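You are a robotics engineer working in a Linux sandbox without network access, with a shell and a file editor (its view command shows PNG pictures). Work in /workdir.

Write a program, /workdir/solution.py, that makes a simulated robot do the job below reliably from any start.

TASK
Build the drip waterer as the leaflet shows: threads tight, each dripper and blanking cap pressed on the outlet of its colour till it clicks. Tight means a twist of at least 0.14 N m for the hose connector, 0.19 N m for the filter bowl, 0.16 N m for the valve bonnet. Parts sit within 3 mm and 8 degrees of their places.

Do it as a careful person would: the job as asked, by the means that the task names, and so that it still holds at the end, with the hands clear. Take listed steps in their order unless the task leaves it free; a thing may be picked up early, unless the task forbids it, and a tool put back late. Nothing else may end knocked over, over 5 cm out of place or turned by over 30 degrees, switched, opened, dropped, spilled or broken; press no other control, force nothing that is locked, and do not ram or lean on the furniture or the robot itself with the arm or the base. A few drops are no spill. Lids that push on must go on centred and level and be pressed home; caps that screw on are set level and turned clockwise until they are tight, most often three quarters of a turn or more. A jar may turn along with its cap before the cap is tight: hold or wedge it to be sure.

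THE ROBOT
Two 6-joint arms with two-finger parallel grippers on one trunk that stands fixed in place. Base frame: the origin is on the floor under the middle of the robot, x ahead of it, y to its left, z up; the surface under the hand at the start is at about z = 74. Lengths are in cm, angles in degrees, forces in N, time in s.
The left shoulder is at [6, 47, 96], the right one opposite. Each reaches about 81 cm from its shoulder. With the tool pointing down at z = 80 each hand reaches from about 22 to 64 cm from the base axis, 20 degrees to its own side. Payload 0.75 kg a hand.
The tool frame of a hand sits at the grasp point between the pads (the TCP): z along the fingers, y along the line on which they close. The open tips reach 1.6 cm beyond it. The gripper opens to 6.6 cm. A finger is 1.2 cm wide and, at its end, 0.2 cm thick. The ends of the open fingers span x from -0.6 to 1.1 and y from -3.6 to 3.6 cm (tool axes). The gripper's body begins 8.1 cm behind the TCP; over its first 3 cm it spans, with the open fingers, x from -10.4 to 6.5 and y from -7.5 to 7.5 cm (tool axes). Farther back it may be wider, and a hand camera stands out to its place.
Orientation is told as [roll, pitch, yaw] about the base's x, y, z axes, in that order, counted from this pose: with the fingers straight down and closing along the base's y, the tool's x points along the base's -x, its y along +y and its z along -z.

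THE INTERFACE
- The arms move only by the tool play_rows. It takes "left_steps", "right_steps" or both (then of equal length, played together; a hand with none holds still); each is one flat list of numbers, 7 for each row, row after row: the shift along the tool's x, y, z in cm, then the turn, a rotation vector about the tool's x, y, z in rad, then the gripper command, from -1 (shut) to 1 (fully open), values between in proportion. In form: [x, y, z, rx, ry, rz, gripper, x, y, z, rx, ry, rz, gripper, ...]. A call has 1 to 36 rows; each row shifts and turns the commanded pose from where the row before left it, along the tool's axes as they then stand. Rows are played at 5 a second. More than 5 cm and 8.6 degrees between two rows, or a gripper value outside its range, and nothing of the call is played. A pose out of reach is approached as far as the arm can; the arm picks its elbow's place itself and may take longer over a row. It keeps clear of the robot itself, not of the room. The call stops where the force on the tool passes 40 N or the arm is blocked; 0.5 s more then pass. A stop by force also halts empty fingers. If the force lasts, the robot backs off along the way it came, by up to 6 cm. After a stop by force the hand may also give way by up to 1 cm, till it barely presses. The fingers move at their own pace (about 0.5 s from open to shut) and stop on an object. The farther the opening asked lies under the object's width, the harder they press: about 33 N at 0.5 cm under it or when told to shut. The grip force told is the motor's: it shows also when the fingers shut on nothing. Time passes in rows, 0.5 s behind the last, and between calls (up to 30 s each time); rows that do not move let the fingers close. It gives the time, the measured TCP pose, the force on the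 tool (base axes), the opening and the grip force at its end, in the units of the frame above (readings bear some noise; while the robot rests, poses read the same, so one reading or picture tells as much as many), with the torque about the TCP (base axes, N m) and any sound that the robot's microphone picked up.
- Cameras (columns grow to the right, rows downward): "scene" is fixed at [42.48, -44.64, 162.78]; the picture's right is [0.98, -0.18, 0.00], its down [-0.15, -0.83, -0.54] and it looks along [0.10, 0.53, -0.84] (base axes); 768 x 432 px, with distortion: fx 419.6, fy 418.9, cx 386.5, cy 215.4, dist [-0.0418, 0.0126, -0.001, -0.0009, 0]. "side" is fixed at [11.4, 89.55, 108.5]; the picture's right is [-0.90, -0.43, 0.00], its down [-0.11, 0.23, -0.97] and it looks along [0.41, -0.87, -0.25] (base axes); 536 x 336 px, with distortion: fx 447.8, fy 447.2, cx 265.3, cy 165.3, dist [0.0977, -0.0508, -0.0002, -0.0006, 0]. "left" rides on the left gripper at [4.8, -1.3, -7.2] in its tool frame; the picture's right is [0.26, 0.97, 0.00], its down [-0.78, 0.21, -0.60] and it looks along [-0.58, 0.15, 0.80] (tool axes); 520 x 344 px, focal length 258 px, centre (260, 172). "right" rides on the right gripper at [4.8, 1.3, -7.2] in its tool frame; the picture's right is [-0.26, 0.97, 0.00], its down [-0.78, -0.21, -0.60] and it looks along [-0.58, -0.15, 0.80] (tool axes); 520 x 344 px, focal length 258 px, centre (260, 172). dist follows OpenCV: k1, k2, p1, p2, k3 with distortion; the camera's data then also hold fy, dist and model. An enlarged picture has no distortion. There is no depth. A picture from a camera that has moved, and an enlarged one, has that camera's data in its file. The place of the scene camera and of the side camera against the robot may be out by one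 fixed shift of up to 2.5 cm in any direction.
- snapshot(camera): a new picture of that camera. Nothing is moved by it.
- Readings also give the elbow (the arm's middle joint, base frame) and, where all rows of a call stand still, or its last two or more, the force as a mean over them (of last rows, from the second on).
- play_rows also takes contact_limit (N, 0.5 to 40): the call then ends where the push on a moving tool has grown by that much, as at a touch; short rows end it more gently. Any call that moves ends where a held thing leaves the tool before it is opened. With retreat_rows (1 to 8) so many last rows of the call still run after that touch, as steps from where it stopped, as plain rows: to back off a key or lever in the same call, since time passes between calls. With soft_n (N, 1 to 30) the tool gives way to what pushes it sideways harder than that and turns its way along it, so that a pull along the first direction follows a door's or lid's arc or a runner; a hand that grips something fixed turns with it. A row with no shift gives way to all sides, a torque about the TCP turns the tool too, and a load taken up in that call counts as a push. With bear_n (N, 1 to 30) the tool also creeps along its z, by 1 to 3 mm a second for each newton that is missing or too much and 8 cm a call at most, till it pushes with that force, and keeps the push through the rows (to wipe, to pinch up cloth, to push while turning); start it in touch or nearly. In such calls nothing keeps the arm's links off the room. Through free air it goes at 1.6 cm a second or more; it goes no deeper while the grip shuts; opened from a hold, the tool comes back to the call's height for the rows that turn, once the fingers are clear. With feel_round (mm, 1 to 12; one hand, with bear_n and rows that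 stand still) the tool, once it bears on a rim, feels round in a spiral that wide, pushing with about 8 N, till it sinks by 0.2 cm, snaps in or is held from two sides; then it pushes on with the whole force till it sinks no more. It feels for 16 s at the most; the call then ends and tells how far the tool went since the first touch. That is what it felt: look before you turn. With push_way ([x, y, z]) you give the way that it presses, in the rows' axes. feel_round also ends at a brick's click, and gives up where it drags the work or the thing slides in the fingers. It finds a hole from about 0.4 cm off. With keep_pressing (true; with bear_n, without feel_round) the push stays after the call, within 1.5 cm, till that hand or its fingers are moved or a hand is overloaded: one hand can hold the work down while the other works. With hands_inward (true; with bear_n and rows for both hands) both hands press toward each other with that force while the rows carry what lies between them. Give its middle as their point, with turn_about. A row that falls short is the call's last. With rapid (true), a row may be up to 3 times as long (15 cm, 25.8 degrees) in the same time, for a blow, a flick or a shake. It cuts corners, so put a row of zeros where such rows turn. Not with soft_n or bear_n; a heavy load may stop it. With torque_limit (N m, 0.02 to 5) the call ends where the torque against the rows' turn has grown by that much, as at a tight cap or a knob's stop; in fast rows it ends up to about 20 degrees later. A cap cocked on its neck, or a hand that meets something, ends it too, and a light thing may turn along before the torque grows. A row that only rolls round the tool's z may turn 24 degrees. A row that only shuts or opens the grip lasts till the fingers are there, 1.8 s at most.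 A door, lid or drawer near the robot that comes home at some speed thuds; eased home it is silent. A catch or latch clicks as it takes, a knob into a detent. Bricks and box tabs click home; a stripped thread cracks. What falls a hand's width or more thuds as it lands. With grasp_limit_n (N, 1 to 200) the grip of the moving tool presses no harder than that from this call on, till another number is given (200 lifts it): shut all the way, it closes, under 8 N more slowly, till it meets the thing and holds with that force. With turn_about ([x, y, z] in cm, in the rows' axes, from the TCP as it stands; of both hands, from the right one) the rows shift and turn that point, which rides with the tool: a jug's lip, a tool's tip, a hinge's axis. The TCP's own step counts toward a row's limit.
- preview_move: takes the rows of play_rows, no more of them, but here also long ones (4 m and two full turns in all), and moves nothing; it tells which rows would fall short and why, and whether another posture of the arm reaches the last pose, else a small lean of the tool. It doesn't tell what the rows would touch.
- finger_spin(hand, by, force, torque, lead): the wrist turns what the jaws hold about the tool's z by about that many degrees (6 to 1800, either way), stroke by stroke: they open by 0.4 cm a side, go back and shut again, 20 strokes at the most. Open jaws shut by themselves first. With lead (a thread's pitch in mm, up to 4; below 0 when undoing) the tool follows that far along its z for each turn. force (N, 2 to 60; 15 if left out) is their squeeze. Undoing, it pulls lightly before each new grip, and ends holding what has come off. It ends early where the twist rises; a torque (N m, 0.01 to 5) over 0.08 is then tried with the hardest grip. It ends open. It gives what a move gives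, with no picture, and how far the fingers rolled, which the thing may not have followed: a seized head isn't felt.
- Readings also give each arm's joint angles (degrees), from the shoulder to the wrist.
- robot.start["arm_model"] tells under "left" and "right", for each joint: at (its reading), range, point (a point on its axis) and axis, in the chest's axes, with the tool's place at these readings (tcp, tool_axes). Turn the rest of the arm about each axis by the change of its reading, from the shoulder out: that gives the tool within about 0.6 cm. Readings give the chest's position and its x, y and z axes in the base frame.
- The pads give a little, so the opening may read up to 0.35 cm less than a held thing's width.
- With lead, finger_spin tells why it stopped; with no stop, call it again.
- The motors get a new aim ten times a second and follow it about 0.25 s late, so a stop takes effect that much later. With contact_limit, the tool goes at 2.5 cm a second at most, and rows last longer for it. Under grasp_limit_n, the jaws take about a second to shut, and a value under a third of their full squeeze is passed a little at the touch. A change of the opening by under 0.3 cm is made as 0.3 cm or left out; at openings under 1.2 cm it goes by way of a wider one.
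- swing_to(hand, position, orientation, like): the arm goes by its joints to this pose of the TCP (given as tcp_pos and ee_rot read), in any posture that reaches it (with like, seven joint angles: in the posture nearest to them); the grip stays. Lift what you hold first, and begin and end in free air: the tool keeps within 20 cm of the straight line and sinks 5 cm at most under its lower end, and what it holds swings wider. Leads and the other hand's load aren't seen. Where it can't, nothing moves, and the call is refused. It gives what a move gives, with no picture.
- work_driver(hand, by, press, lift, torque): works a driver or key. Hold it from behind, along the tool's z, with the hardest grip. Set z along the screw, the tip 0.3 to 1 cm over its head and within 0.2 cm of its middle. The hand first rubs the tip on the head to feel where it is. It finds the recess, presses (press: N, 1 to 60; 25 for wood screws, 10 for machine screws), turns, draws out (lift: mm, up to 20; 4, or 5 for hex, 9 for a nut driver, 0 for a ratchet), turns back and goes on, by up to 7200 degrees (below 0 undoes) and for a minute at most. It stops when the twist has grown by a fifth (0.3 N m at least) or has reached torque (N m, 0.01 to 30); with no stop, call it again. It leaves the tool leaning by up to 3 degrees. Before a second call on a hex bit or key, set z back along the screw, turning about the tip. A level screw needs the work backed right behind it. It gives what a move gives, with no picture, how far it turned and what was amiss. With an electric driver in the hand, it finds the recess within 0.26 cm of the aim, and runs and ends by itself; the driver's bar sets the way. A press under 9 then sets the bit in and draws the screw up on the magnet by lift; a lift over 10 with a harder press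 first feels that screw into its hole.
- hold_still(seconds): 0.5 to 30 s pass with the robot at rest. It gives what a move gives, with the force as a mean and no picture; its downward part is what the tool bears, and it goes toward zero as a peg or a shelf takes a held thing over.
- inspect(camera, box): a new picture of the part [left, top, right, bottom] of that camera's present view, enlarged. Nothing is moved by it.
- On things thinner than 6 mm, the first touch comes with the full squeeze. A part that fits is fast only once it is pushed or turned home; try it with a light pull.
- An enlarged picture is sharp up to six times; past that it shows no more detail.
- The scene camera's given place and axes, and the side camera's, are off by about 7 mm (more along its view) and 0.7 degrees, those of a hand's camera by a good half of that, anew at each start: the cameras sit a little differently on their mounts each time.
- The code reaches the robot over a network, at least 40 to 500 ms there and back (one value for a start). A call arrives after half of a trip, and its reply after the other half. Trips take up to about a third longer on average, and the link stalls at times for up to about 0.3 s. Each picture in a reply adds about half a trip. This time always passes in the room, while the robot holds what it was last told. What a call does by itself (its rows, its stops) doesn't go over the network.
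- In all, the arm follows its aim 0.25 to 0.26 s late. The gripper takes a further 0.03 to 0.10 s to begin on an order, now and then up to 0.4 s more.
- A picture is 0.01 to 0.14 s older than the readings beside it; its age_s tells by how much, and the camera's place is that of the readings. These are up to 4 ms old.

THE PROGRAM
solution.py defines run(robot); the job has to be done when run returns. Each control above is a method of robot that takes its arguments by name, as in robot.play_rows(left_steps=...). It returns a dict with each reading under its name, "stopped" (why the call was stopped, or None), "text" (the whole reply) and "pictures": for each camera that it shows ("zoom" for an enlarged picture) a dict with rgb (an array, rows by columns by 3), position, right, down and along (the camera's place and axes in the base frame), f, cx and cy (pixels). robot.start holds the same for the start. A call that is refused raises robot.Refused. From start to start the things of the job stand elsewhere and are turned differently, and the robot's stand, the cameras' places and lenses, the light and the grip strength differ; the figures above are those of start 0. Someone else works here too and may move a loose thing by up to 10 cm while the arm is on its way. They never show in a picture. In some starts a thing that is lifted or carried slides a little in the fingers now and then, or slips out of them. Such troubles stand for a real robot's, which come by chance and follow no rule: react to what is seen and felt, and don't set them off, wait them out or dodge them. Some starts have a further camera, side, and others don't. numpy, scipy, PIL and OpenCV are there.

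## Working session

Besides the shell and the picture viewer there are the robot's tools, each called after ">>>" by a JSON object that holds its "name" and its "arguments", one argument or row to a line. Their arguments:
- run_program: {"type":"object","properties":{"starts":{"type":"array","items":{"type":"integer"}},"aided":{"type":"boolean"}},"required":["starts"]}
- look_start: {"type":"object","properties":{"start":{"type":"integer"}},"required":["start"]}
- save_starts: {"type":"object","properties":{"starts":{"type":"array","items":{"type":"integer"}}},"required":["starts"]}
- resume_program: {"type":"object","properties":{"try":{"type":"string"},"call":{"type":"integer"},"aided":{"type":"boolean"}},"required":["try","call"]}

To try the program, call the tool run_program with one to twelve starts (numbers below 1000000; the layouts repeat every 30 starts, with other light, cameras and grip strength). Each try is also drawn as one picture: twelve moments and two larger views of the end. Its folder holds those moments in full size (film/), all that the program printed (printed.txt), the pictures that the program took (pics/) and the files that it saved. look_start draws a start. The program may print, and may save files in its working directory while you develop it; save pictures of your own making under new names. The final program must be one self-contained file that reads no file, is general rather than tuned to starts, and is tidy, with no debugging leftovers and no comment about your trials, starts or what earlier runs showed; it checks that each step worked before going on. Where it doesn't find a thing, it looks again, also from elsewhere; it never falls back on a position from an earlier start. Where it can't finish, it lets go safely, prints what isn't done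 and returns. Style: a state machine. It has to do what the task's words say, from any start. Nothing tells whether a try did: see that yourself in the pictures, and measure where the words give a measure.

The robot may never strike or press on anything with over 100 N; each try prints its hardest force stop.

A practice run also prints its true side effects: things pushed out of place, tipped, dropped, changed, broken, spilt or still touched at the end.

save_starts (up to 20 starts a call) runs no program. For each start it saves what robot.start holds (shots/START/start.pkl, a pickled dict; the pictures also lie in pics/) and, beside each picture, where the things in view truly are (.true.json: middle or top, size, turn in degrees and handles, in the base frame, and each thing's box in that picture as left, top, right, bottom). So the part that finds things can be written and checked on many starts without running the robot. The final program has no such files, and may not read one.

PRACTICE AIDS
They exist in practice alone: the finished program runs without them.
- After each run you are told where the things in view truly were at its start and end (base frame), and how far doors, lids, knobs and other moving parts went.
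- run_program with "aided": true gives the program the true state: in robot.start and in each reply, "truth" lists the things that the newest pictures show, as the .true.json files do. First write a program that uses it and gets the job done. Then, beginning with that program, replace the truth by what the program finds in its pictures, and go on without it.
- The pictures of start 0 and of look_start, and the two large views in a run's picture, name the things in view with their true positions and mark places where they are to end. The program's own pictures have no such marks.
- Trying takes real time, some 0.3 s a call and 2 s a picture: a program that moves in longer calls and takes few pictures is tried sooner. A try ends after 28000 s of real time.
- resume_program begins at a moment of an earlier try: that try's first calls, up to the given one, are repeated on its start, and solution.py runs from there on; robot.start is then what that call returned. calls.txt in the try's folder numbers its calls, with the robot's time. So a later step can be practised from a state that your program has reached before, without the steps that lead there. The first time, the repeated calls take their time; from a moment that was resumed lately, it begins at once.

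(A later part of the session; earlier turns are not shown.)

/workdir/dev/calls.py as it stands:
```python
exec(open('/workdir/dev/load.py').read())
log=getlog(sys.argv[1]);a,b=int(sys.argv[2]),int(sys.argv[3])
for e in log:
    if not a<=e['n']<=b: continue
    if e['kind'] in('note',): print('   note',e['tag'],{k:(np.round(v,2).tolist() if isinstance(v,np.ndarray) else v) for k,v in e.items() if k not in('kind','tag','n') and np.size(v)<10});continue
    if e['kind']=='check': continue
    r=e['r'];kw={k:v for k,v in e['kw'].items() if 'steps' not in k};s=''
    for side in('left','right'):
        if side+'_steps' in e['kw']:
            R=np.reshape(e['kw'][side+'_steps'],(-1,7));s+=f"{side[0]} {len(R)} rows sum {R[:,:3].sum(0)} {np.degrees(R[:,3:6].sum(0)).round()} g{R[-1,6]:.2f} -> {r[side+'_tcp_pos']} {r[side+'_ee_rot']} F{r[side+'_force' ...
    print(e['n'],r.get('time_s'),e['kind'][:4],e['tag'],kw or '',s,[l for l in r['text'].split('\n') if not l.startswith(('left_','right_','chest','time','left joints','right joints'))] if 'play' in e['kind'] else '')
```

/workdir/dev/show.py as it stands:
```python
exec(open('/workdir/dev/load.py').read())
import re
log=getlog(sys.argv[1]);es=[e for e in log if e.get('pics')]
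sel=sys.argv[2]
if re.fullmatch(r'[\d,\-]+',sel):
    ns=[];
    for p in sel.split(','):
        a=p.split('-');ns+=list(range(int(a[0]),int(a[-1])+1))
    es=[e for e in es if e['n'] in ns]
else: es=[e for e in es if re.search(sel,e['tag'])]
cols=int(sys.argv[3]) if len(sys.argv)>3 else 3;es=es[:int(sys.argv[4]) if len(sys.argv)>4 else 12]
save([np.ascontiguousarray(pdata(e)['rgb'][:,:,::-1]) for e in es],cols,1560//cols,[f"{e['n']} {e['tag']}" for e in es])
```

>>> {"name": "resume_program", "arguments": {
  "try": "011_start26",
  "call": 57,
  "aided": true
}}

```text
start 26: the program ran to its end; ended at 226 s after 85 calls; force stops 1, the hardest at 40 N; side effects: none; picture: runs/016_start26/film.png
truly, at the start (base frame, cm): drip manifold middle [49.4, 15.0, 77.5], turned -86.0 degrees; filter screen middle [55.1, 40.6, 76.6], turned -98.0 degrees; valve piston middle [63.3, 40.8, 75.7], turned -96.0 degrees; valve spring middle [53.4, 50.9, 75.0], turned -125.0 degrees; filter bowl middle [40.2, 54.9, 77.1], turned -57.0 degrees; valve bonnet middle [68.5, 54.6, 76.5], turned -116.0 degrees; hose connector middle [36.2, 27.8, 76.1], turned -130.0 degrees; blue dripper middle [64.0, -14.6, 75.5], turned -129.0 degrees; yellow dripper middle [36.4, -4.5, 75.5], turned -71.0 degrees; green dripper middle [39.8, -14.6, 75.5], turned -73.0 degrees; red dripper middle [48.7, -12.0, 75.5], turned -92.0 degrees; blanking cap middle [56.8, -11.9, 74.9], turned -61.0 degrees; blanking cap middle [51.5, -20.6, 74.9], turned -85.0 degrees
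truly, at the end (base frame, cm): drip manifold middle [49.4, 15.0, 77.5], turned -86.0 degrees; filter screen middle [55.1, 40.6, 76.6], turned -98.0 degrees; valve piston middle [63.3, 40.8, 75.7], turned -96.0 degrees; valve spring middle [53.4, 50.9, 75.0], turned -125.0 degrees; filter bowl middle [40.2, 54.9, 77.1], turned -57.0 degrees; valve bonnet middle [68.5, 54.6, 76.5], turned -116.0 degrees; hose connector middle [36.2, 27.8, 76.1], turned -130.0 degrees; blue dripper middle [64.0, -14.6, 75.5], turned -129.0 degrees; yellow dripper middle [32.8, -19.6, 75.5], turned -80.0 degrees; green dripper middle [39.8, -14.6, 75.5], turned -73.0 degrees; red dripper middle [47.8, 0.6, 81.4], turned -85.0 degrees; blanking cap middle [56.8, -11.9, 74.9], turned -61.0 degrees; blanking cap middle [51.5, -20.6, 74.9], turned -85.0 degrees
 at 40 N
 foot [ 33.64 -19.53   3.19] [-6. -7.  3.] stops so far: 1, the hardest at 40 N
 foot [ 33.56 -19.44   2.92] [-6. -7.  2.] stops so far: 1, the hardest at 40 N
 foot [ 33.55 -19.42   2.58] [-6. -5.  3.] stops so far: 1, the hardest at 40 N
 foot [ 33.54 -19.35   2.25] [-6. -4.  4.] stops so far: 1, the hardest at 40 N
 foot [ 33.51 -19.26   1.89] [-6. -6.  3.] stops so far: 1, the hardest at 40 N
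 foot [ 33.5  -19.21   1.49] [-6. -6.  1.] stops so far: 1, the hardest at 40 N
 foot [ 33.45 -19.14   1.14] [-6. -6.  3.] stops so far: 1, the hardest at 40 N
 foot [ 33.35 -19.03   0.86] [-3. -2.  4.] stops so far: 1, the hardest at 40 N
 foot [ 33.43 -19.14   0.43] [-5. -6.  3.] stops so far: 1, the hardest at 40 N
 foot [ 33.4  -19.07   0.16] [-6. -4.  4.] stops so far: 1, the hardest at 40 N
 foot [ 33.36 -19.    -0.01] [-7. -7.  6.] stops so far: 1, the hardest at 40 N
 foot [ 33.33 -18.96  -0.01] [-8. -8. 13.] stops so far: 1, the hardest at 40 N
 foot [ 33.28 -18.92  -0.07] [-6. -5. 21.] stops so far: 1, the hardest at 40 N
in (array([ 33.38, -18.94,   1.5 ]), 0, -79.0, [74.0, 77.1])
Traceback (most recent call last):
  File "solution.py", line 705, in run
    try: main(SPY)
         ~~~~^^^^^
  File "solution.py", line 801, in main
    peek(cal, name, xy, 'in'); shot(R, name + ' pressed'); R.set_fingers(R.width + 1.0); R.slide(shifted(R.pose, [0, 0, 6])); peek(cal, name, xy, 'free'); shot(R, name + ' done')
                                                                                         ~~~~~~~^^^^^^^^^^^^^^^^^^^^^^^^^^^^
  File "solution.py", line 551, in slide
    return self.follow([self.joints_for(pose) for pose in poses], **options)
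           ~~~~~~~~~~~^^^^^^^^^^^^^^^^^^^^^^^^^^^^^^^^^^^^^^^^^^^^^^^^^^^^^^
  File "solution.py", line 519, in follow
    return self.play(self.divided(aims), **options)
           ~~~~~~~~~^^^^^^^^^^^^^^^^^^^^^^^^^^^^^^^
  File "solution.py", line 495, in play
    self.update(self.robot.play_rows(**{self.side + "_steps": np.ravel(rows).tolist()}, **options))
                ~~~~~~~~~~~~~~~~~~~~^^^^^^^^^^^^^^^^^^^^^^^^^^^^^^^^^^^^^^^^^^^^^^^^^^^^^^^^^^^^^^
  File "solution.py", line 685, in call
    r = f(**kw); s.count += 1; s.time=r.get('time_s',s.time)
Refused: row 18 steps farther than a row can; nothing moved
```

```bash
cd /workdir; cut -c1-300 runs/016_start26/printed.txt | head -34; python3 dev/calls.py 016 90 125 | sed 's/  */ /g' | cut -c1-330; rm -f tmp/a.png; python3 dev/show.py 016 'red|^in|^free' 3 9
```

```text
tilt 20 True miss [0.   0.22 0.15]
gripped t 120.0 p [ 48.68 -12.24  75.7 ] w 2.27 gf 32.6 F [2. 2. 7.] []
held [0.42 0.17 1.65] 0
look True 127 180 [ 0.01 -0.04 -0.03]
in hand off [ 0.17 -0.16 -0.07] tilt 0
settle False 8 [-0.05 -0.1  -0.19]
hover (array([14.16, -2.58,  8.9 ]), 0, -83.0, [81.3, 84.5])
 foot [14.27 -2.61  6.74] [-1. -1.  4.]
 foot [14.26 -2.58  6.55] [1. 2. 3.]
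 foot [14.25 -2.57  6.16] [3. 3. 3.]
 foot [14.25 -2.58  5.9 ] [-7. -7.  4.]
 foot [14.24 -2.57  5.89] [-11. -11.   7.]
 foot [14.22 -2.56  5.88] [-3. -2. 12.]
 foot [14.21 -2.55  5.87] [-6. -4. 16.]
 foot [14.18 -2.49  5.83] [-9. -9. 18.]
 foot [14.13 -2.45  5.78] [-4. -5. 22.]
 foot [14.12 -2.44  5.77] [-11. -13.  23.]
 foot [14.1  -2.43  5.74] [-13. -14.  23.]
 foot [13.98 -2.31  5.43] [-15. -16.  22.] heard: snap
 foot [13.96 -2.28  5.42] [-19. -21.  25.]
 foot [13.98 -2.32  5.43] [-6. -8.  1.] stops so far: 1, the hardest at 40 N stopped in row 3 (right hand): the force on the tool passed its limit at 40 N (the readings are from after the stop); the commanded pose is now the measured one
in (array([14.16, -2.58,  7.4 ]), 1, -85.0, [79.8, 82.9])
free (array([14.26, -2.59,  7.4 ]), 0, -85.0, [79.8, 82.9])
tilt 341 True miss [0.14 0.16 0.3 ]
gripped t 180.2 p [36.39 -4.62 75.41] w 2.13 gf 33.2 F [-12. -17.   4.] ['stops so far: 1, the hardest at 40 N']
held [-0.57  0.06  1.29] 1
look False 39 107 [-0.08 -0.04  0.11]
in hand off [0.31 0.13 0.03] tilt 7
settle False 8 [20.79 20.72  3.25]
hover (array([ 33.73, -19.67,   5.5 ]), 0, -80.0, [78.0, 81.1])
 foot [ 33.58 -19.5    3.6 ] [-3. -3.  4.] stops so far: 1, the hardest at 40 N
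 foot [ 33.64 -19.53   3.19] [-6. -7.  3.] stops so far: 1, the hardest at 40 N
 foot [ 33.56 -19.44   2.92] [-6. -7.  2.] stops so far: 1, the hardest at 40 N
 foot [ 33.55 -19.42   2.58] [-6. -5.  3.] stops so far: 1, the hardest at 40 N
90 154.9 play {'grasp_limit_n': 200} r 3 rows sum [0.13 0. 0.32] [-0. 0. -0.] g-1.00 -> [47.71, 0.71, 82.0] [-0.3, -20.5, 48.3] F[-4.2, -4.7, 21.7] M[-0.34, 0.34, -0.01] w2.27 gf33.2 []
91 156.2 play {'grasp_limit_n': 200} r 3 rows sum [0.13 0. 0.32] [-0. 0. -0.] g-1.00 -> [47.72, 0.72, 81.99] [-0.3, -20.5, 48.3] F[-11.0, -12.6, 22.7] M[-0.34, 0.36, 0.0] w2.27 gf32.8 []
92 157.5 play {'grasp_limit_n': 200} r 3 rows sum [0.13 0. 0.32] [-0. 0. -0.] g-1.00 -> [47.73, 0.74, 81.96] [-0.3, -20.6, 48.3] F[-13.0, -13.8, 23.4] M[-0.43, 0.41, -0.01] w2.27 gf33.6 []
93 158.8 play {'grasp_limit_n': 200} r 3 rows sum [0.13 0. 0.32] [-0. 0. -0.] g-1.00 -> [47.83, 0.86, 81.65] [-0.4, -21.0, 48.6] F[-15.1, -16.0, 22.2] M[-0.4, 0.33, 0.04] w2.24 gf33.2 ['heard: snap']
94 160.1 play {'grasp_limit_n': 200} r 3 rows sum [0.13 0. 0.32] [-0. 0. -0.] g-1.00 -> [47.85, 0.88, 81.63] [-0.3, -21.1, 48.6] F[-19.1, -21.1, 25.4] M[-0.42, 0.38, 0.05] w2.24 gf33.5 []
95 161.8 play {'grasp_limit_n': 200} r 3 rows sum [0.13 0. 0.32] [-0. 0. -0.] g-1.00 -> [47.81, 0.86, 81.65] [-0.5, -21.0, 48.6] F[-6.4, -7.6, 1.3] M[0.37, -0.16, 0.02] w2.24 gf33.3 ['stops so far: 1, the hardest at 40 N', 'stopped in row 3 (right hand): the force on the tool passed its limit at 40 N (the readings are from after
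96 None insp in {'camera': 'side', 'box': [272, 133, 336, 173]} 
97 None snap red dripper pressed {'camera': 'right'} 
 note pose {'side': 'right', 'w': 2.24}
98 164.2 play {'grasp_limit_n': 200} r 2 rows sum [0. 0. 0.] [0. 0. 0.] g-0.02 -> [47.72, 0.85, 81.64] [-0.6, -20.8, 48.9] F[-8.8, -10.3, -1.3] M[0.23, -0.13, 0.01] w3.22 gf0.1 ['stops so far: 1, the hardest at 40 N']
99 165.9 play {'grasp_limit_n': 200} r 5 rows sum [-3.77 -0.1 -8.25] [ 0. -3. 0.] g-0.02 -> [47.77, 0.93, 88.29] [-0.4, -21.8, 48.4] F[-1.3, -1.3, -5.5] M[0.2, -0.14, -0.01] w3.22 gf0.1 ['stops so far: 1, the hardest at 40 N']
100 None insp free {'camera': 'side', 'box': [272, 133, 336, 173]} 
101 None snap red dripper done {'camera': 'right'} 
 note pose {'side': 'right', 'w': 3.22}
102 169.7 play {'grasp_limit_n': 200} r 12 rows sum [11.91 5.7 0.76] [ 1. 42. -5.] g0.21 -> [37.01, -3.76, 89.04] [-1.5, 17.7, 53.1] F[4.4, 6.3, 0.2] M[0.18, -0.16, -0.01] w4.03 gf0.0 ['stops so far: 1, the hardest at 40 N']
103 None snap yellow dripper far {'camera': 'right'} 
 note pose {'side': 'right', 'w': 4.03}
104 172.0 play {'grasp_limit_n': 200} r 6 rows sum [-1.52 0.16 8.57] [ 0. 1. -0.] g0.21 -> [36.44, -4.37, 81.76] [-1.6, 18.4, 53.2] F[3.9, 4.9, 2.7] M[-0.19, 0.12, 0.02] w4.03 gf0.1 ['stops so far: 1, the hardest at 40 N']
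105 173.9 play {'grasp_limit_n': 200} r 6 rows sum [-0.24 -0.34 0.96] [-0. 0. -0.] g0.21 -> [36.67, -4.61, 80.54] [-1.3, 18.5, 53.3] F[-1.1, -1.7, 2.1] M[-0.07, 0.13, -0.04] w4.03 gf0.1 ['stops so far: 1, the hardest at 40 N']
106 175.8 play {'grasp_limit_n': 200} r 6 rows sum [-0.11 0.22 0.76] [ 0. 1. -0.] g0.21 -> [36.38, -4.54, 79.91] [-1.3, 18.8, 53.4] F[3.1, 4.8, 2.7] M[-0.17, 0.17, -0.02] w4.03 gf0.1 ['stops so far: 1, the hardest at 40 N']
107 None snap yellow dripper near {'camera': 'right'} 
 note pose {'side': 'right', 'w': 4.03}
108 178.5 play {'grasp_limit_n': 200} r 8 rows sum [-1.26 0.01 3.44] [ 0. 0. -0.] g0.21 -> [36.31, -4.71, 75.96] [-1.5, 19.7, 53.4] F[-7.5, -10.3, 3.1] M[-0.18, 0.16, -0.02] w4.03 gf0.2 ['stops so far: 1, the hardest at 40 N']
109 None snap yellow dripper around {'camera': 'right'} 
 note pose {'side': 'right', 'w': 4.03}
110 180.2 play {'grasp_limit_n': 200} r 2 rows sum [0. 0. 0.] [0. 0. 0.] g-1.00 -> [36.44, -4.67, 75.87] [-1.6, 19.5, 53.4] F[-11.9, -17.4, 4.3] M[0.23, -0.08, 0.0] w2.13 gf33.2 ['stops so far: 1, the hardest at 40 N']
111 183.1 play {'grasp_limit_n': 200} r 10 rows sum [ 5.35 -0.39 -16.35] [-0. -0. 0.] g-1.00 -> [36.36, -4.74, 92.54] [-1.6, 18.8, 53.1] F[-7.3, -9.6, 0.3] M[0.22, -0.08, 0.03] w2.13 gf32.6 ['right hand out of reach, approached as far as the arm can: row 10 (row 10: the arm is stretched; short by 0.5 cm and 0.0 degrees)', 'stops
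112 None snap yellow dripper held {'camera': 'right'} 
 note pose {'side': 'right', 'w': 2.13}
113 185.8 play {'grasp_limit_n': 200} r 8 rows sum [-3.18 -8.12 5.14] [-3. -0. 9.] g-1.00 -> [43.19, -9.07, 86.82] [-1.6, 18.6, 44.3] F[-11.8, -11.8, 0.4] M[-0.14, 0.19, 0.01] w2.13 gf33.3 ['stops so far: 1, the hardest at 40 N']
114 187.5 play {'grasp_limit_n': 200} r 10 rows sum [-3.31 0.12 2.42] [-0. -5. 0.] g-1.00 -> [44.92, -7.4, 85.23] [-1.4, 12.8, 44.1] F[-1.0, -2.6, 2.1] M[-0.03, 0.07, 0.03] w2.13 gf33.5 ['right hand out of reach, approached as far as the arm can: row 5 (row 5: joint 2 at its end (1 is at the shoulder); short by 0.4 cm and 0.0 de
115 None snap yellow dripper hover {'camera': 'right'} 
 note look {'side': 'right', 'm': 39, 'ex': 107, 'd': [0.09, 0.05, -0.11, 0.01, -0.0, 0.0], 'ok': False}
 note pose {'side': 'right', 'w': 2.13}
116 189.8 play {'grasp_limit_n': 200} r 6 rows sum [-0.58 0.06 2.15] [ 0. 1. -0.] g-1.00 -> [44.74, -7.55, 81.71] [-1.4, 14.3, 44.0] F[7.4, 7.8, 0.3] M[-0.15, 0.19, 0.0] w2.13 gf32.8 ['stops so far: 1, the hardest at 40 N']
117 191.7 play {'grasp_limit_n': 200} r 6 rows sum [1.61 0.03 0.12] [ 0. 5. -0.] g-1.00 -> [43.6, -8.64, 83.04] [-1.6, 18.7, 44.4] F[-9.9, -9.1, 0.9] M[0.09, 0.04, -0.03] w2.13 gf33.2 ['stops so far: 1, the hardest at 40 N']
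118 193.7 play {'grasp_limit_n': 200} r 6 rows sum [0.1 0.01 0.84] [-0. 1. 0.] g-1.00 -> [43.42, -8.79, 82.27] [-1.4, 19.1, 44.3] F[-13.0, -13.8, 0.7] M[0.14, -0.11, 0.04] w2.13 gf33.0 ['stops so far: 1, the hardest at 40 N']
119 195.6 play {'grasp_limit_n': 200} r 6 rows sum [ 0.45 -0.01 0.38] [0. 0. 0.] g-1.00 -> [43.29, -9.06, 82.19] [-1.8, 19.3, 44.2] F[-14.9, -15.5, 0.7] M[0.24, -0.15, -0.05] w2.13 gf33.2 ['stops so far: 1, the hardest at 40 N']
120 197.7 play {'grasp_limit_n': 200} r 6 rows sum [0.76 0.01 0.52] [-0. 0. -0.] g-1.00 -> [42.62, -9.7, 81.9] [-1.2, 19.6, 44.3] F[-15.4, -13.8, 0.6] M[0.1, -0.02, -0.02] w2.13 gf33.2 ['stops so far: 1, the hardest at 40 N']
121 199.6 play {'grasp_limit_n': 200} r 6 rows sum [1.68 0.02 0.92] [ 0. -0. 0.] g-1.00 -> [41.16, -10.96, 81.69] [-1.5, 19.6, 44.0] F[-13.9, -12.9, 0.9] M[0.2, -0.12, -0.03] w2.13 gf33.4 ['stops so far: 1, the hardest at 40 N']
122 201.7 play {'grasp_limit_n': 200} r 7 rows sum [ 3.69 -0.08 1.95] [-0. -0. 0.] g-1.00 -> [38.18, -13.91, 81.04] [-1.2, 19.5, 44.1] F[-9.3, -9.5, 1.5] M[0.0, 0.06, -0.05] w2.13 gf34.0 ['stops so far: 1, the hardest at 40 N']
123 204.0 play {'grasp_limit_n': 200} r 8 rows sum [ 8.08 -0.13 4.15] [-0. 0. 0.] g-1.00 -> [31.97, -20.2, 79.84] [-1.2, 19.2, 43.8] F[-6.6, -6.6, 1.4] M[0.13, -0.07, -0.07] w2.13 gf33.1 ['stops so far: 1, the hardest at 40 N']
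124 None insp hover {'camera': 'side', 'box': [255, 129, 318, 168]} 
125 205.7 play {'grasp_limit_n': 200} r 3 rows sum [-0.19 0. 0.3 ] [ 0. -0. -0.] g-1.00 -> [32.03, -20.19, 79.49] [-1.2, 19.1, 43.8] F[-3.4, -3.1, 3.7] M[-0.14, 0.19, -0.08] w2.13 gf33.0 ['stops so far: 1, the hardest at 40 N']
```

View /workdir/tmp/a.png

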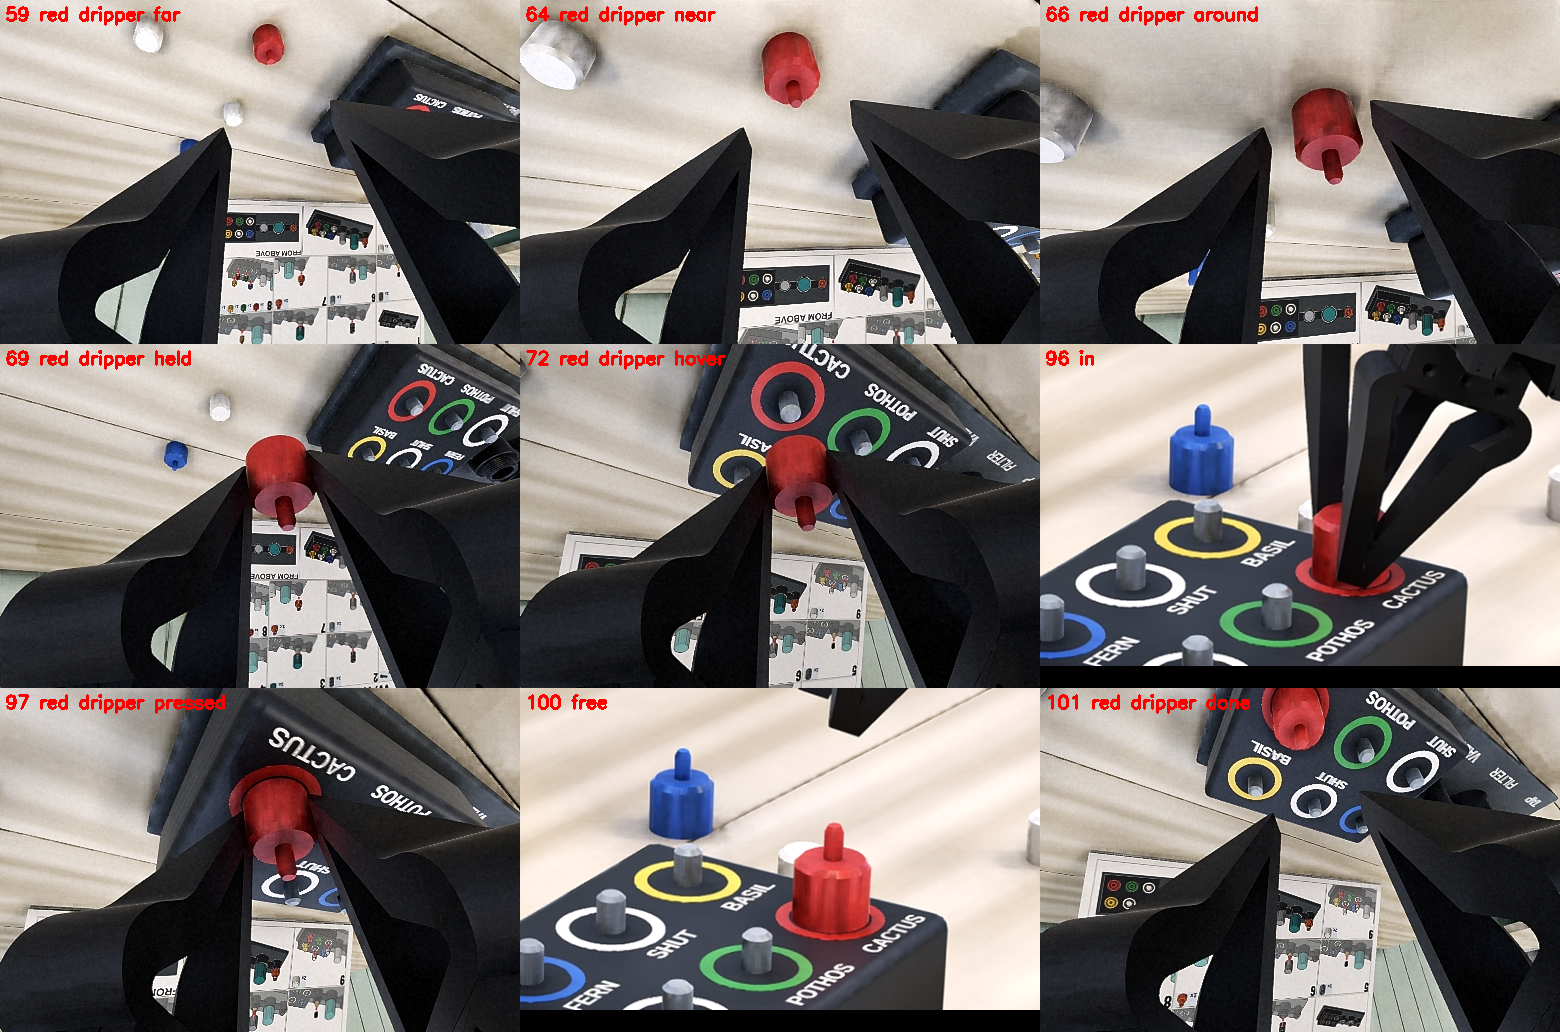

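```bash
cd /workdir; ls; wc -l src/*.py dev/*.py; cat src/a_geometry.py src/b_picture.py src/c_manifold.py
```

```text
__pycache__
dev
pics
runs
shots
solution.py
src
start0
tmp
  104 src/a_geometry.py
   85 src/b_picture.py
  200 src/c_manifold.py
  214 src/e_arm.py
   68 src/f_calibration.py
   11 dev/calls.py
   70 dev/common.py
   20 dev/geo.py
   49 dev/harness.py
   32 dev/lib0.py
   70 dev/lib1.py
   29 dev/load.py
   18 dev/mont.py
    5 dev/resume.py
   12 dev/show.py
    6 dev/startinfo.py
  993 total
"""Builds the drip waterer of the leaflet with a two-armed robot.

Lengths are in cm, angles in rad and forces in N.  Poses are 4 x 4 matrices.
"""
import cv2
import numpy as np
from scipy.optimize import least_squares
from scipy.spatial.transform import Rotation

DEG = np.pi / 180
TABLE = 74.0
UP = np.array([0.0, 0.0, 1.0])
TOOL_DOWN = np.diag([-1.0, 1.0, -1.0])


# ---------------------------------------------------------------- geometry

def rot_x(a):
    c, s = np.cos(a), np.sin(a)
    return np.array([[1, 0, 0], [0, c, -s], [0, s, c]])


def rot_y(a):
    c, s = np.cos(a), np.sin(a)
    return np.array([[c, 0, s], [0, 1, 0], [-s, 0, c]])


def rot_z(a):
    c, s = np.cos(a), np.sin(a)
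    return np.array([[c, -s, 0], [s, c, 0], [0, 0, 1]])


def turn(vector):
    return Rotation.from_rotvec(vector).as_matrix()


def turn_vector(matrix):
    return Rotation.from_matrix(matrix).as_rotvec()


def frame(rotation=None, position=(0, 0, 0)):
    pose = np.eye(4)
    if rotation is not None:
        pose[:3, :3] = rotation
    pose[:3, 3] = position
    return pose


def inverse(pose):
    return frame(pose[:3, :3].T, -pose[:3, :3].T @ pose[:3, 3])


def apply(pose, points):
    return np.asarray(points, float) @ pose[:3, :3].T + pose[:3, 3]


def step_pose(step):
    """The pose made of a shift step[:3] and a turn step[3:]."""
    return frame(turn(step[3:]), step[:3])


def pose_step(pose):
    return np.concatenate([pose[:3, 3], turn_vector(pose[:3, :3])])


def shifted(pose, shift):
    return frame(pose[:3, :3], pose[:3, 3] + shift)


def norm(vector):
    return float(np.linalg.norm(vector))


def unit(vectors):
    vectors = np.asarray(vectors, float)
    return vectors / np.maximum(np.linalg.norm(vectors, axis=-1, keepdims=True), 1e-9)


def wrap(angle):
    return (angle + np.pi) % (2 * np.pi) - np.pi


def heading(vector):
    return float(np.arctan2(vector[1], vector[0]))


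def angle_between(a, b):
    return float(np.arccos(np.clip(unit(a) @ unit(b), -1, 1)))


def turn_onto(a, b):
    """The smallest turn that takes direction a to direction b."""
    return turn(unit(np.cross(a, b)) * angle_between(a, b))


def circle(count):
    a = (np.arange(count) + 0.5) * 2 * np.pi / count
    return np.stack([np.cos(a), np.sin(a), 0 * a], -1)


def on_table(x, y, yaw=0.0):
    return frame(rot_z(yaw), (x, y, TABLE))


# ---------------------------------------------------------------- pictures

class Picture:
    """A picture with its pinhole model; points are given in the camera's frame."""

    def __init__(self, data):
        self.f, self.centre = float(data["f"]), np.array([data["cx"], data["cy"]]) - 0.5
        self.rgb = np.ascontiguousarray(data["rgb"], np.uint8)
        if "dist" in data:
            seen = np.array([[self.f, 0, self.centre[0]], [0, data.get("fy", self.f), self.centre[1]], [0, 0, 1]])
            ideal = seen.copy()
            ideal[1, 1] = self.f
            self.rgb = cv2.undistort(self.rgb, seen, np.array(data["dist"], float), None, ideal)
        u, _, v = np.linalg.svd(np.array([data["right"], data["down"], data["along"]], float).T)
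        self.pose = frame(u @ v, data["position"])
        self.size = np.array(self.rgb.shape[1::-1])
        self.colour = cv2.GaussianBlur(self.rgb.astype(np.float32), (0, 0), 0.6)
        self.value = self.colour.max(axis=2)
        self.hidden = np.zeros(self.value.shape, np.uint8)

    def project(self, points):
        return self.centre + self.f * points[..., :2] / np.maximum(points[..., 2:], 0.5)

    def rays(self, pixels):
        flat = (np.asarray(pixels, float) - self.centre) / self.f
        return np.concatenate([flat, np.ones_like(flat[..., :1])], -1)

    def hide(self, points, margin):
        """Marks the convex hull of the points as covered."""
        hull = cv2.convexHull(np.round(self.project(points)).astype(np.int32))
        cv2.fillConvexPoly(self.hidden, hull, 1)
        cv2.polylines(self.hidden, [hull], True, 1, max(1, int(round(2 * margin * self.f))))

    def shows(self, pixels, border=2):
        inside = np.all((pixels >= border) & (pixels <= self.size - 1 - border), axis=-1)
        spot = np.clip(np.round(pixels), 0, self.size - 1).astype(int)
        return inside & (self.hidden[spot[..., 1], spot[..., 0]] == 0)


def sample(image, pixels):
    """Image values at a 2-d array of pixel positions."""
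    return cv2.remap(image, np.ascontiguousarray(pixels, np.float32), None, cv2.INTER_LINEAR,
                     borderMode=cv2.BORDER_REPLICATE)


def peak(scores, offsets):
    """Place and height of the maximum of each row, and whether it lies inside the row."""
    rows = np.arange(len(scores))
    best = scores.argmax(axis=1)
    mid = np.clip(best, 1, scores.shape[1] - 2)
    a, b, c = scores[rows, mid - 1], scores[rows, mid], scores[rows, mid + 1]
    fraction = np.clip(0.5 * (a - c) / np.minimum(a - 2 * b + c, -1e-9), -1, 1)
    return offsets[mid] + fraction * (offsets[1] - offsets[0]), b, best == mid


def normal_rows(picture, points, normals):
    """How the pixels move along their normals with a shift and a turn about the camera."""
    x, y, z = points.T
    by_shift = picture.f / z[:, None] * np.stack(
        [normals[:, 0], normals[:, 1], -(normals[:, 0] * x + normals[:, 1] * y) / z], -1)
    return np.hstack([by_shift, np.cross(points, by_shift)])


def image_normals(picture, points, tangents):
    along = unit(picture.project(points + 0.01 * tangents) - picture.project(points))
    return np.stack([along[:, 1], -along[:, 0]], -1)


def hits_cylinder(points, eye, centre, radius, top):
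    """Whether an upright cylinder stands between each point and the eye above it."""
    way = eye - points
    last = np.clip((top - points[:, 2]) / np.maximum(way[:, 2], 1e-6), 0, 1)
    start = points[:, :2] - centre
    t = np.clip(-(start * way[:, :2]).sum(1) / np.maximum((way[:, :2] ** 2).sum(1), 1e-9), 0, last)
    return (last > 0) & (np.linalg.norm(start + t[:, None] * way[:, :2], axis=1) < radius)


def hits_box(points, eye, low, high):
    way = eye - points
    way = np.where(np.abs(way) < 1e-9, 1e-9, way)
    a, b = (low - points) / way, (high - points) / way
    enter, leave = np.minimum(a, b).max(axis=1), np.maximum(a, b).min(axis=1)
    return (enter < leave) & (leave > 0) & (enter < 1)


# ---------------------------------------------------------------- the manifold
# Its frame: origin under the middle of the plate, x from the tap to the outlets, z up.

PLATE = np.array([17.5, 6.25, 1.5])
BLOCK = np.array([[2.4, -5.6, 0.0], [16.8, 5.6, 5.5]])
SHOULDER_Z, NECK_Z, POST_Z = 5.5, 6.65, 6.7
PORTS = {"tap": (-14.8, 1.7, 1.0), "filter": (-8.0, 2.6, 1.87), "valve": (-1.2, 1.85, 1.28)}
OUTLETS = [(x, y) for y in (2.6, -2.6) for x in (5.0, 9.6, 14.2)]
RING_RADIUS, RING_WIDTH = 1.495, 0.43

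# Printed words (middle x, middle y, z, letter height), and the straight strokes of their letters.
WORDS = [("TAP", -14.8, -4.686, 1.52, 0.849), ("FILTER", -8.0, -4.686, 1.52, 0.849),
         ("VALVE", -1.2, -4.686, 1.52, 0.849), ("FERN", 5.0, 0.353, 5.53, 0.587),
         ("SHUT", 9.6, 0.353, 5.53, 0.587), ("BASIL", 14.2, 0.353, 5.53, 0.584),
         ("SHUT", 5.0, -4.847, 5.53, 0.587), ("POTHOS", 9.6, -4.847, 5.53, 0.55),
         ("CACTUS", 14.2, -4.847, 5.53, 0.55)]
STEM = (0.2, 0.1, 0.2, 0.9)
LETTERS = {
    "A": (1.050, [(0.19, 0.15, 0.40, 0.75), (0.86, 0.15, 0.65, 0.75)]),
    "B": (1.050, [STEM, (0.35, 0.08, 0.65, 0.08), (0.35, 0.92, 0.6, 0.92)]),
    "C": (1.050, [(0.165, 0.35, 0.165, 0.65)]),
    "E": (0.969, [STEM, (0.4, 0.08, 0.85, 0.08), (0.4, 0.92, 0.82, 0.92)]),
    "F": (0.888, [STEM, (0.4, 0.92, 0.77, 0.92)]),
    "H": (1.050, [STEM, (0.85, 0.1, 0.85, 0.9), (0.38, 0.51, 0.67, 0.51)]),
    "I": (0.404, [STEM]),
    "L": (0.888, [STEM, (0.4, 0.08, 0.77, 0.08)]),
    "N": (1.050, [(0.19, 0.1, 0.19, 0.55), (0.86, 0.45, 0.86, 0.9)]),
    "O": (1.131, [(0.165, 0.35, 0.165, 0.65), (0.965, 0.35, 0.965, 0.65)]),
    "P": (0.969, [STEM, (0.35, 0.92, 0.6, 0.92)]),
    "R": (1.050, [STEM, (0.35, 0.92, 0.65, 0.92)]),
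    "S": (0.969, []),
    "T": (0.888, [(0.444, 0.1, 0.444, 0.75), (0.08, 0.92, 0.8, 0.92)]),
    "U": (1.050, [(0.19, 0.35, 0.19, 0.9), (0.85, 0.35, 0.85, 0.9)]),
    "V": (0.969, [(0.16, 0.85, 0.35, 0.33), (0.81, 0.85, 0.62, 0.33)]),
}
KERNED = ("TA", "LT", "VA", "LV")


def printed_lines():
    """Points, tangents and widths of the bright lines printed on the manifold."""
    points, tangents, widths = [], [], []
    for word, x, y, z, height in WORDS:
        pen, strokes = 0.0, []
        for i, letter in enumerate(word):
            advance, shape = LETTERS[letter]
            strokes += [np.add(stroke, (pen, 0, pen, 0)) for stroke in shape]
            pen += advance - (0.108 if word[i:i + 2] in KERNED else 0)
        for stroke in strokes:
            a, b = (np.append((end - (pen / 2, 0.5)) * height + (x, y), z) for end in (stroke[:2], stroke[2:]))
            count = int(np.ceil(norm(b - a) / 0.22))
            for t in (np.arange(count) + 0.5) / count:
                points.append(a + t * (b - a))
                tangents.append(unit(b - a))
                widths.append(0.2 * height)
    for x, y in OUTLETS:
        for way in circle(28):
            points.append(way * RING_RADIUS + (x, y, 5.53))
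            tangents.append(np.cross(UP, way))
            widths.append(RING_WIDTH)
    return np.array(points), np.array(tangents), np.array(widths)


def plate_border():
    """Points on the plate's border at table height, with their outward directions."""
    points, outward = [], []
    for axis in (0, 1):
        for sign in (-1, 1):
            for t in np.arange(0.6 - PLATE[1 - axis], PLATE[1 - axis] - 0.5, 0.7):
                point, way = np.zeros(3), np.zeros(3)
                point[axis], point[1 - axis], way[axis] = sign * PLATE[axis], t, sign
                points.append(point)
                outward.append(way)
    return np.array(points), np.array(outward)


LINE_POINTS, LINE_TANGENTS, LINE_WIDTHS = printed_lines()
BORDER_POINTS, BORDER_OUTWARD = plate_border()
BODY_CYLINDERS = ([((x, 0), radius, SHOULDER_Z) for x, radius, _ in PORTS.values()]
                  + [((x, 0), radius, NECK_Z) for x, _, radius in PORTS.values()]
                  + [(outlet, 0.5, POST_Z) for outlet in OUTLETS])


def unblocked(points, eye, mounted):
    """Which points the eye sees past the manifold's body and the (centre, radius, top) cylinders on it."""
    blocked = hits_box(points, eye, BLOCK[0], BLOCK[1]) | hits_box(points, eye, (-15, -1.3, 0), (3, 1.3, 4.8))
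    for centre, radius, top in BODY_CYLINDERS + list(mounted):
        blocked |= hits_cylinder(points, eye, centre, radius + 0.15, top)
    return ~blocked


def plate_outline(eye, mounted):
    """The visible outline of the plate: its lower edge on the sides that face the eye, else its upper edge."""
    sight = unit(eye - BORDER_POINTS)
    facing = (sight * BORDER_OUTWARD).sum(1)
    side_on = np.sqrt(facing ** 2 + sight[:, 2] ** 2)
    bevel = 0.2
    points = BORDER_POINTS - bevel * BORDER_OUTWARD + np.where(facing > 0, bevel, PLATE[2] - bevel)[:, None] * UP
    points = points + bevel * (sight[:, 2:] * BORDER_OUTWARD - facing[:, None] * UP) / side_on[:, None]
    keep = unblocked(points, eye, mounted) & unblocked(points + 0.5 * BORDER_OUTWARD, eye, mounted)
    return points[keep], BORDER_OUTWARD[keep]


def search_manifold(picture, guess, covariance, mounted):
    """Coarse manifold poses in the camera's frame: an annealed random search about the guess."""
    eye = inverse(guess)[:3, 3]
    bright = LINE_POINTS[unblocked(LINE_POINTS, eye, mounted)][::2]
    border, outward = plate_outline(eye, mounted)
    points = apply(guess, np.vstack([bright, border - 0.45 * outward, border + 0.45 * outward]))
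    cuts = np.cumsum([len(bright), len(border)])
    scale = picture.f / norm(eye)
    size = int(0.9 * scale) | 1
    ground = cv2.morphologyEx(picture.value, cv2.MORPH_OPEN, np.ones((size, size), np.uint8))
    level = 0.5 * np.percentile(picture.value[picture.hidden == 0], 90)
    dark = np.clip((level - ground) / (0.3 * level) + 0.5, 0, 1).astype(np.float32)
    lines = (np.clip((picture.value - ground) / (0.8 * level) - 0.2, 0, 1) * dark).astype(np.float32)
    shown = (picture.hidden == 0).astype(np.float32)
    random = np.random.default_rng(0)
    root = np.linalg.cholesky(covariance)
    draws = random.normal(size=(2500, 6)) * 1.2
    draws[0] = 0
    for stage, blur in enumerate((0.7, 0.6, 0.5, 0.4, 0.3, 0.25, 0.2, 0.15, 0.12, 0.1)):
        maps = [np.pad(cv2.GaussianBlur(m * shown, (0, 0), blur * scale), 1) for m in (lines, dark - 0.5)]
        steps = draws @ root.T
        moved = np.einsum("kij,nj->kni", Rotation.from_rotvec(steps[:, 3:]).as_matrix(), points) + steps[:, None, :3]
        on_lines, inside, outside = np.split(picture.project(moved) + 1, cuts, axis=1)
        scores = 3 * sample(maps[0], on_lines).sum(1) - 0.5 * (draws ** 2).sum(1)
        if len(border):
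            scores += sample(maps[1], inside).sum(1) - sample(maps[1], outside).sum(1)
        elite = draws[np.argsort(-scores)[:40]]
        spread = np.cov(elite.T) * 0.4 + np.eye(6) * (0.1 * blur) ** 2
        draws = np.vstack([elite, np.repeat(elite, 15, 0) + random.multivariate_normal(np.zeros(6), spread, 600)])
    return step_pose(root @ elite[0]) @ guess


def manifold_marks(picture, pose, mounted, reach):
    """Finds the printed lines and the plate's outline within reach (cm) of where the pose puts them.

    Gives the model points, the image normals, the pixels found, their weights, which of them are
    printed lines, and the number of line points that should have shown."""
    eye = inverse(pose)[:3, 3]
    free = unblocked(LINE_POINTS, eye, mounted)
    border, outward = plate_outline(eye, mounted)
    model = np.vstack([LINE_POINTS[free], border])
    across = np.vstack([np.cross(LINE_TANGENTS[free], UP), outward]) @ pose[:3, :3].T
    widths = np.concatenate([LINE_WIDTHS[free], np.full(len(border), 0.2)])
    is_line = np.arange(len(model)) < free.sum()
    points = apply(pose, model)
    pixels = picture.project(points)
    normals = image_normals(picture, points, np.cross(pose[:3, 2], across))
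    per_cm = ((picture.project(points + 0.01 * across) - pixels) * normals).sum(1) * 100
    normals, per_cm = normals * np.sign(per_cm)[:, None], np.abs(per_cm)
    flank = np.maximum(widths * per_cm, 1.6)
    keep = (picture.shows(pixels + normals * flank[:, None]) & picture.shows(pixels - normals * flank[:, None])
            & (points[:, 2] > 3) & (widths * per_cm > 0.9))
    model, pixels, normals, per_cm, flank, is_line = (a[keep] for a in (model, pixels, normals, per_cm, flank, is_line))
    if not len(model):
        return model, normals, pixels, per_cm, is_line, 0
    offsets = np.linspace(-1, 1, 21)
    span = np.maximum(reach * per_cm, 1.5)

    def profile(shift):
        distance = offsets * span[:, None] + (shift * flank)[:, None]
        return sample(picture.value, pixels[:, None] + distance[..., None] * normals[:, None])

    left, right = profile(-1), profile(1)
    middle = (profile(-0.4) + profile(0) + profile(0.4)) / 3
    scores = np.where(is_line[:, None], middle - (left + right) / 2, (profile(0.5) - profile(-0.5)))
    place, height, inner = peak(scores, offsets)
    best = np.arange(len(model)), scores.argmax(axis=1)
    clear = np.where(is_line, (middle - np.maximum(left, right))[best] > 0.3 * height, left[best] < 0.6 * right[best])
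    good = inner & clear & (height > 12)
    weights = np.where(is_line, 1.0, 0.3) / (0.3 + 0.012 * per_cm) ** 2
    found = pixels + (place * span)[:, None] * normals
    return model[good], normals[good], found[good], weights[good], is_line[good], int(is_line.sum())


def fit_manifold(pictures, guess, covariance, mounted=(), start=None):
    """The manifold's pose in the camera's frame, its information matrix and the share of lines found."""
    pose = guess if start is None else start
    prior = np.linalg.inv(covariance)
    information, matched, expected = np.zeros((6, 6)), 0, 0
    for reach in (0.35, 0.25, 0.15, 0.1, 0.1):
        marks = [manifold_marks(picture, pose, mounted, reach) for picture in pictures]
        for _ in range(3):
            information, pull, matched = np.zeros((6, 6)), np.zeros(6), 0
            for picture, (model, normals, found, weights, is_line, _) in zip(pictures, marks):
                points = apply(pose, model)
                miss = ((found - picture.project(points)) * normals).sum(1)
                rows = normal_rows(picture, points, normals)
                tolerance = 0.25 * reach * picture.f / points[:, 2] + 0.15
                robust = weights / (1 + (miss / tolerance) ** 2) ** 2
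                information += rows.T @ (rows * robust[:, None])
                pull += rows.T @ (miss * robust)
                matched += int((is_line & (np.abs(miss) < 1.5 * tolerance)).sum())
            pull -= prior @ pose_step(pose @ inverse(guess))
            pose = step_pose(np.linalg.solve(information + prior, pull)) @ pose
        expected = sum(mark[5] for mark in marks)
    return pose, information, matched, expected
```

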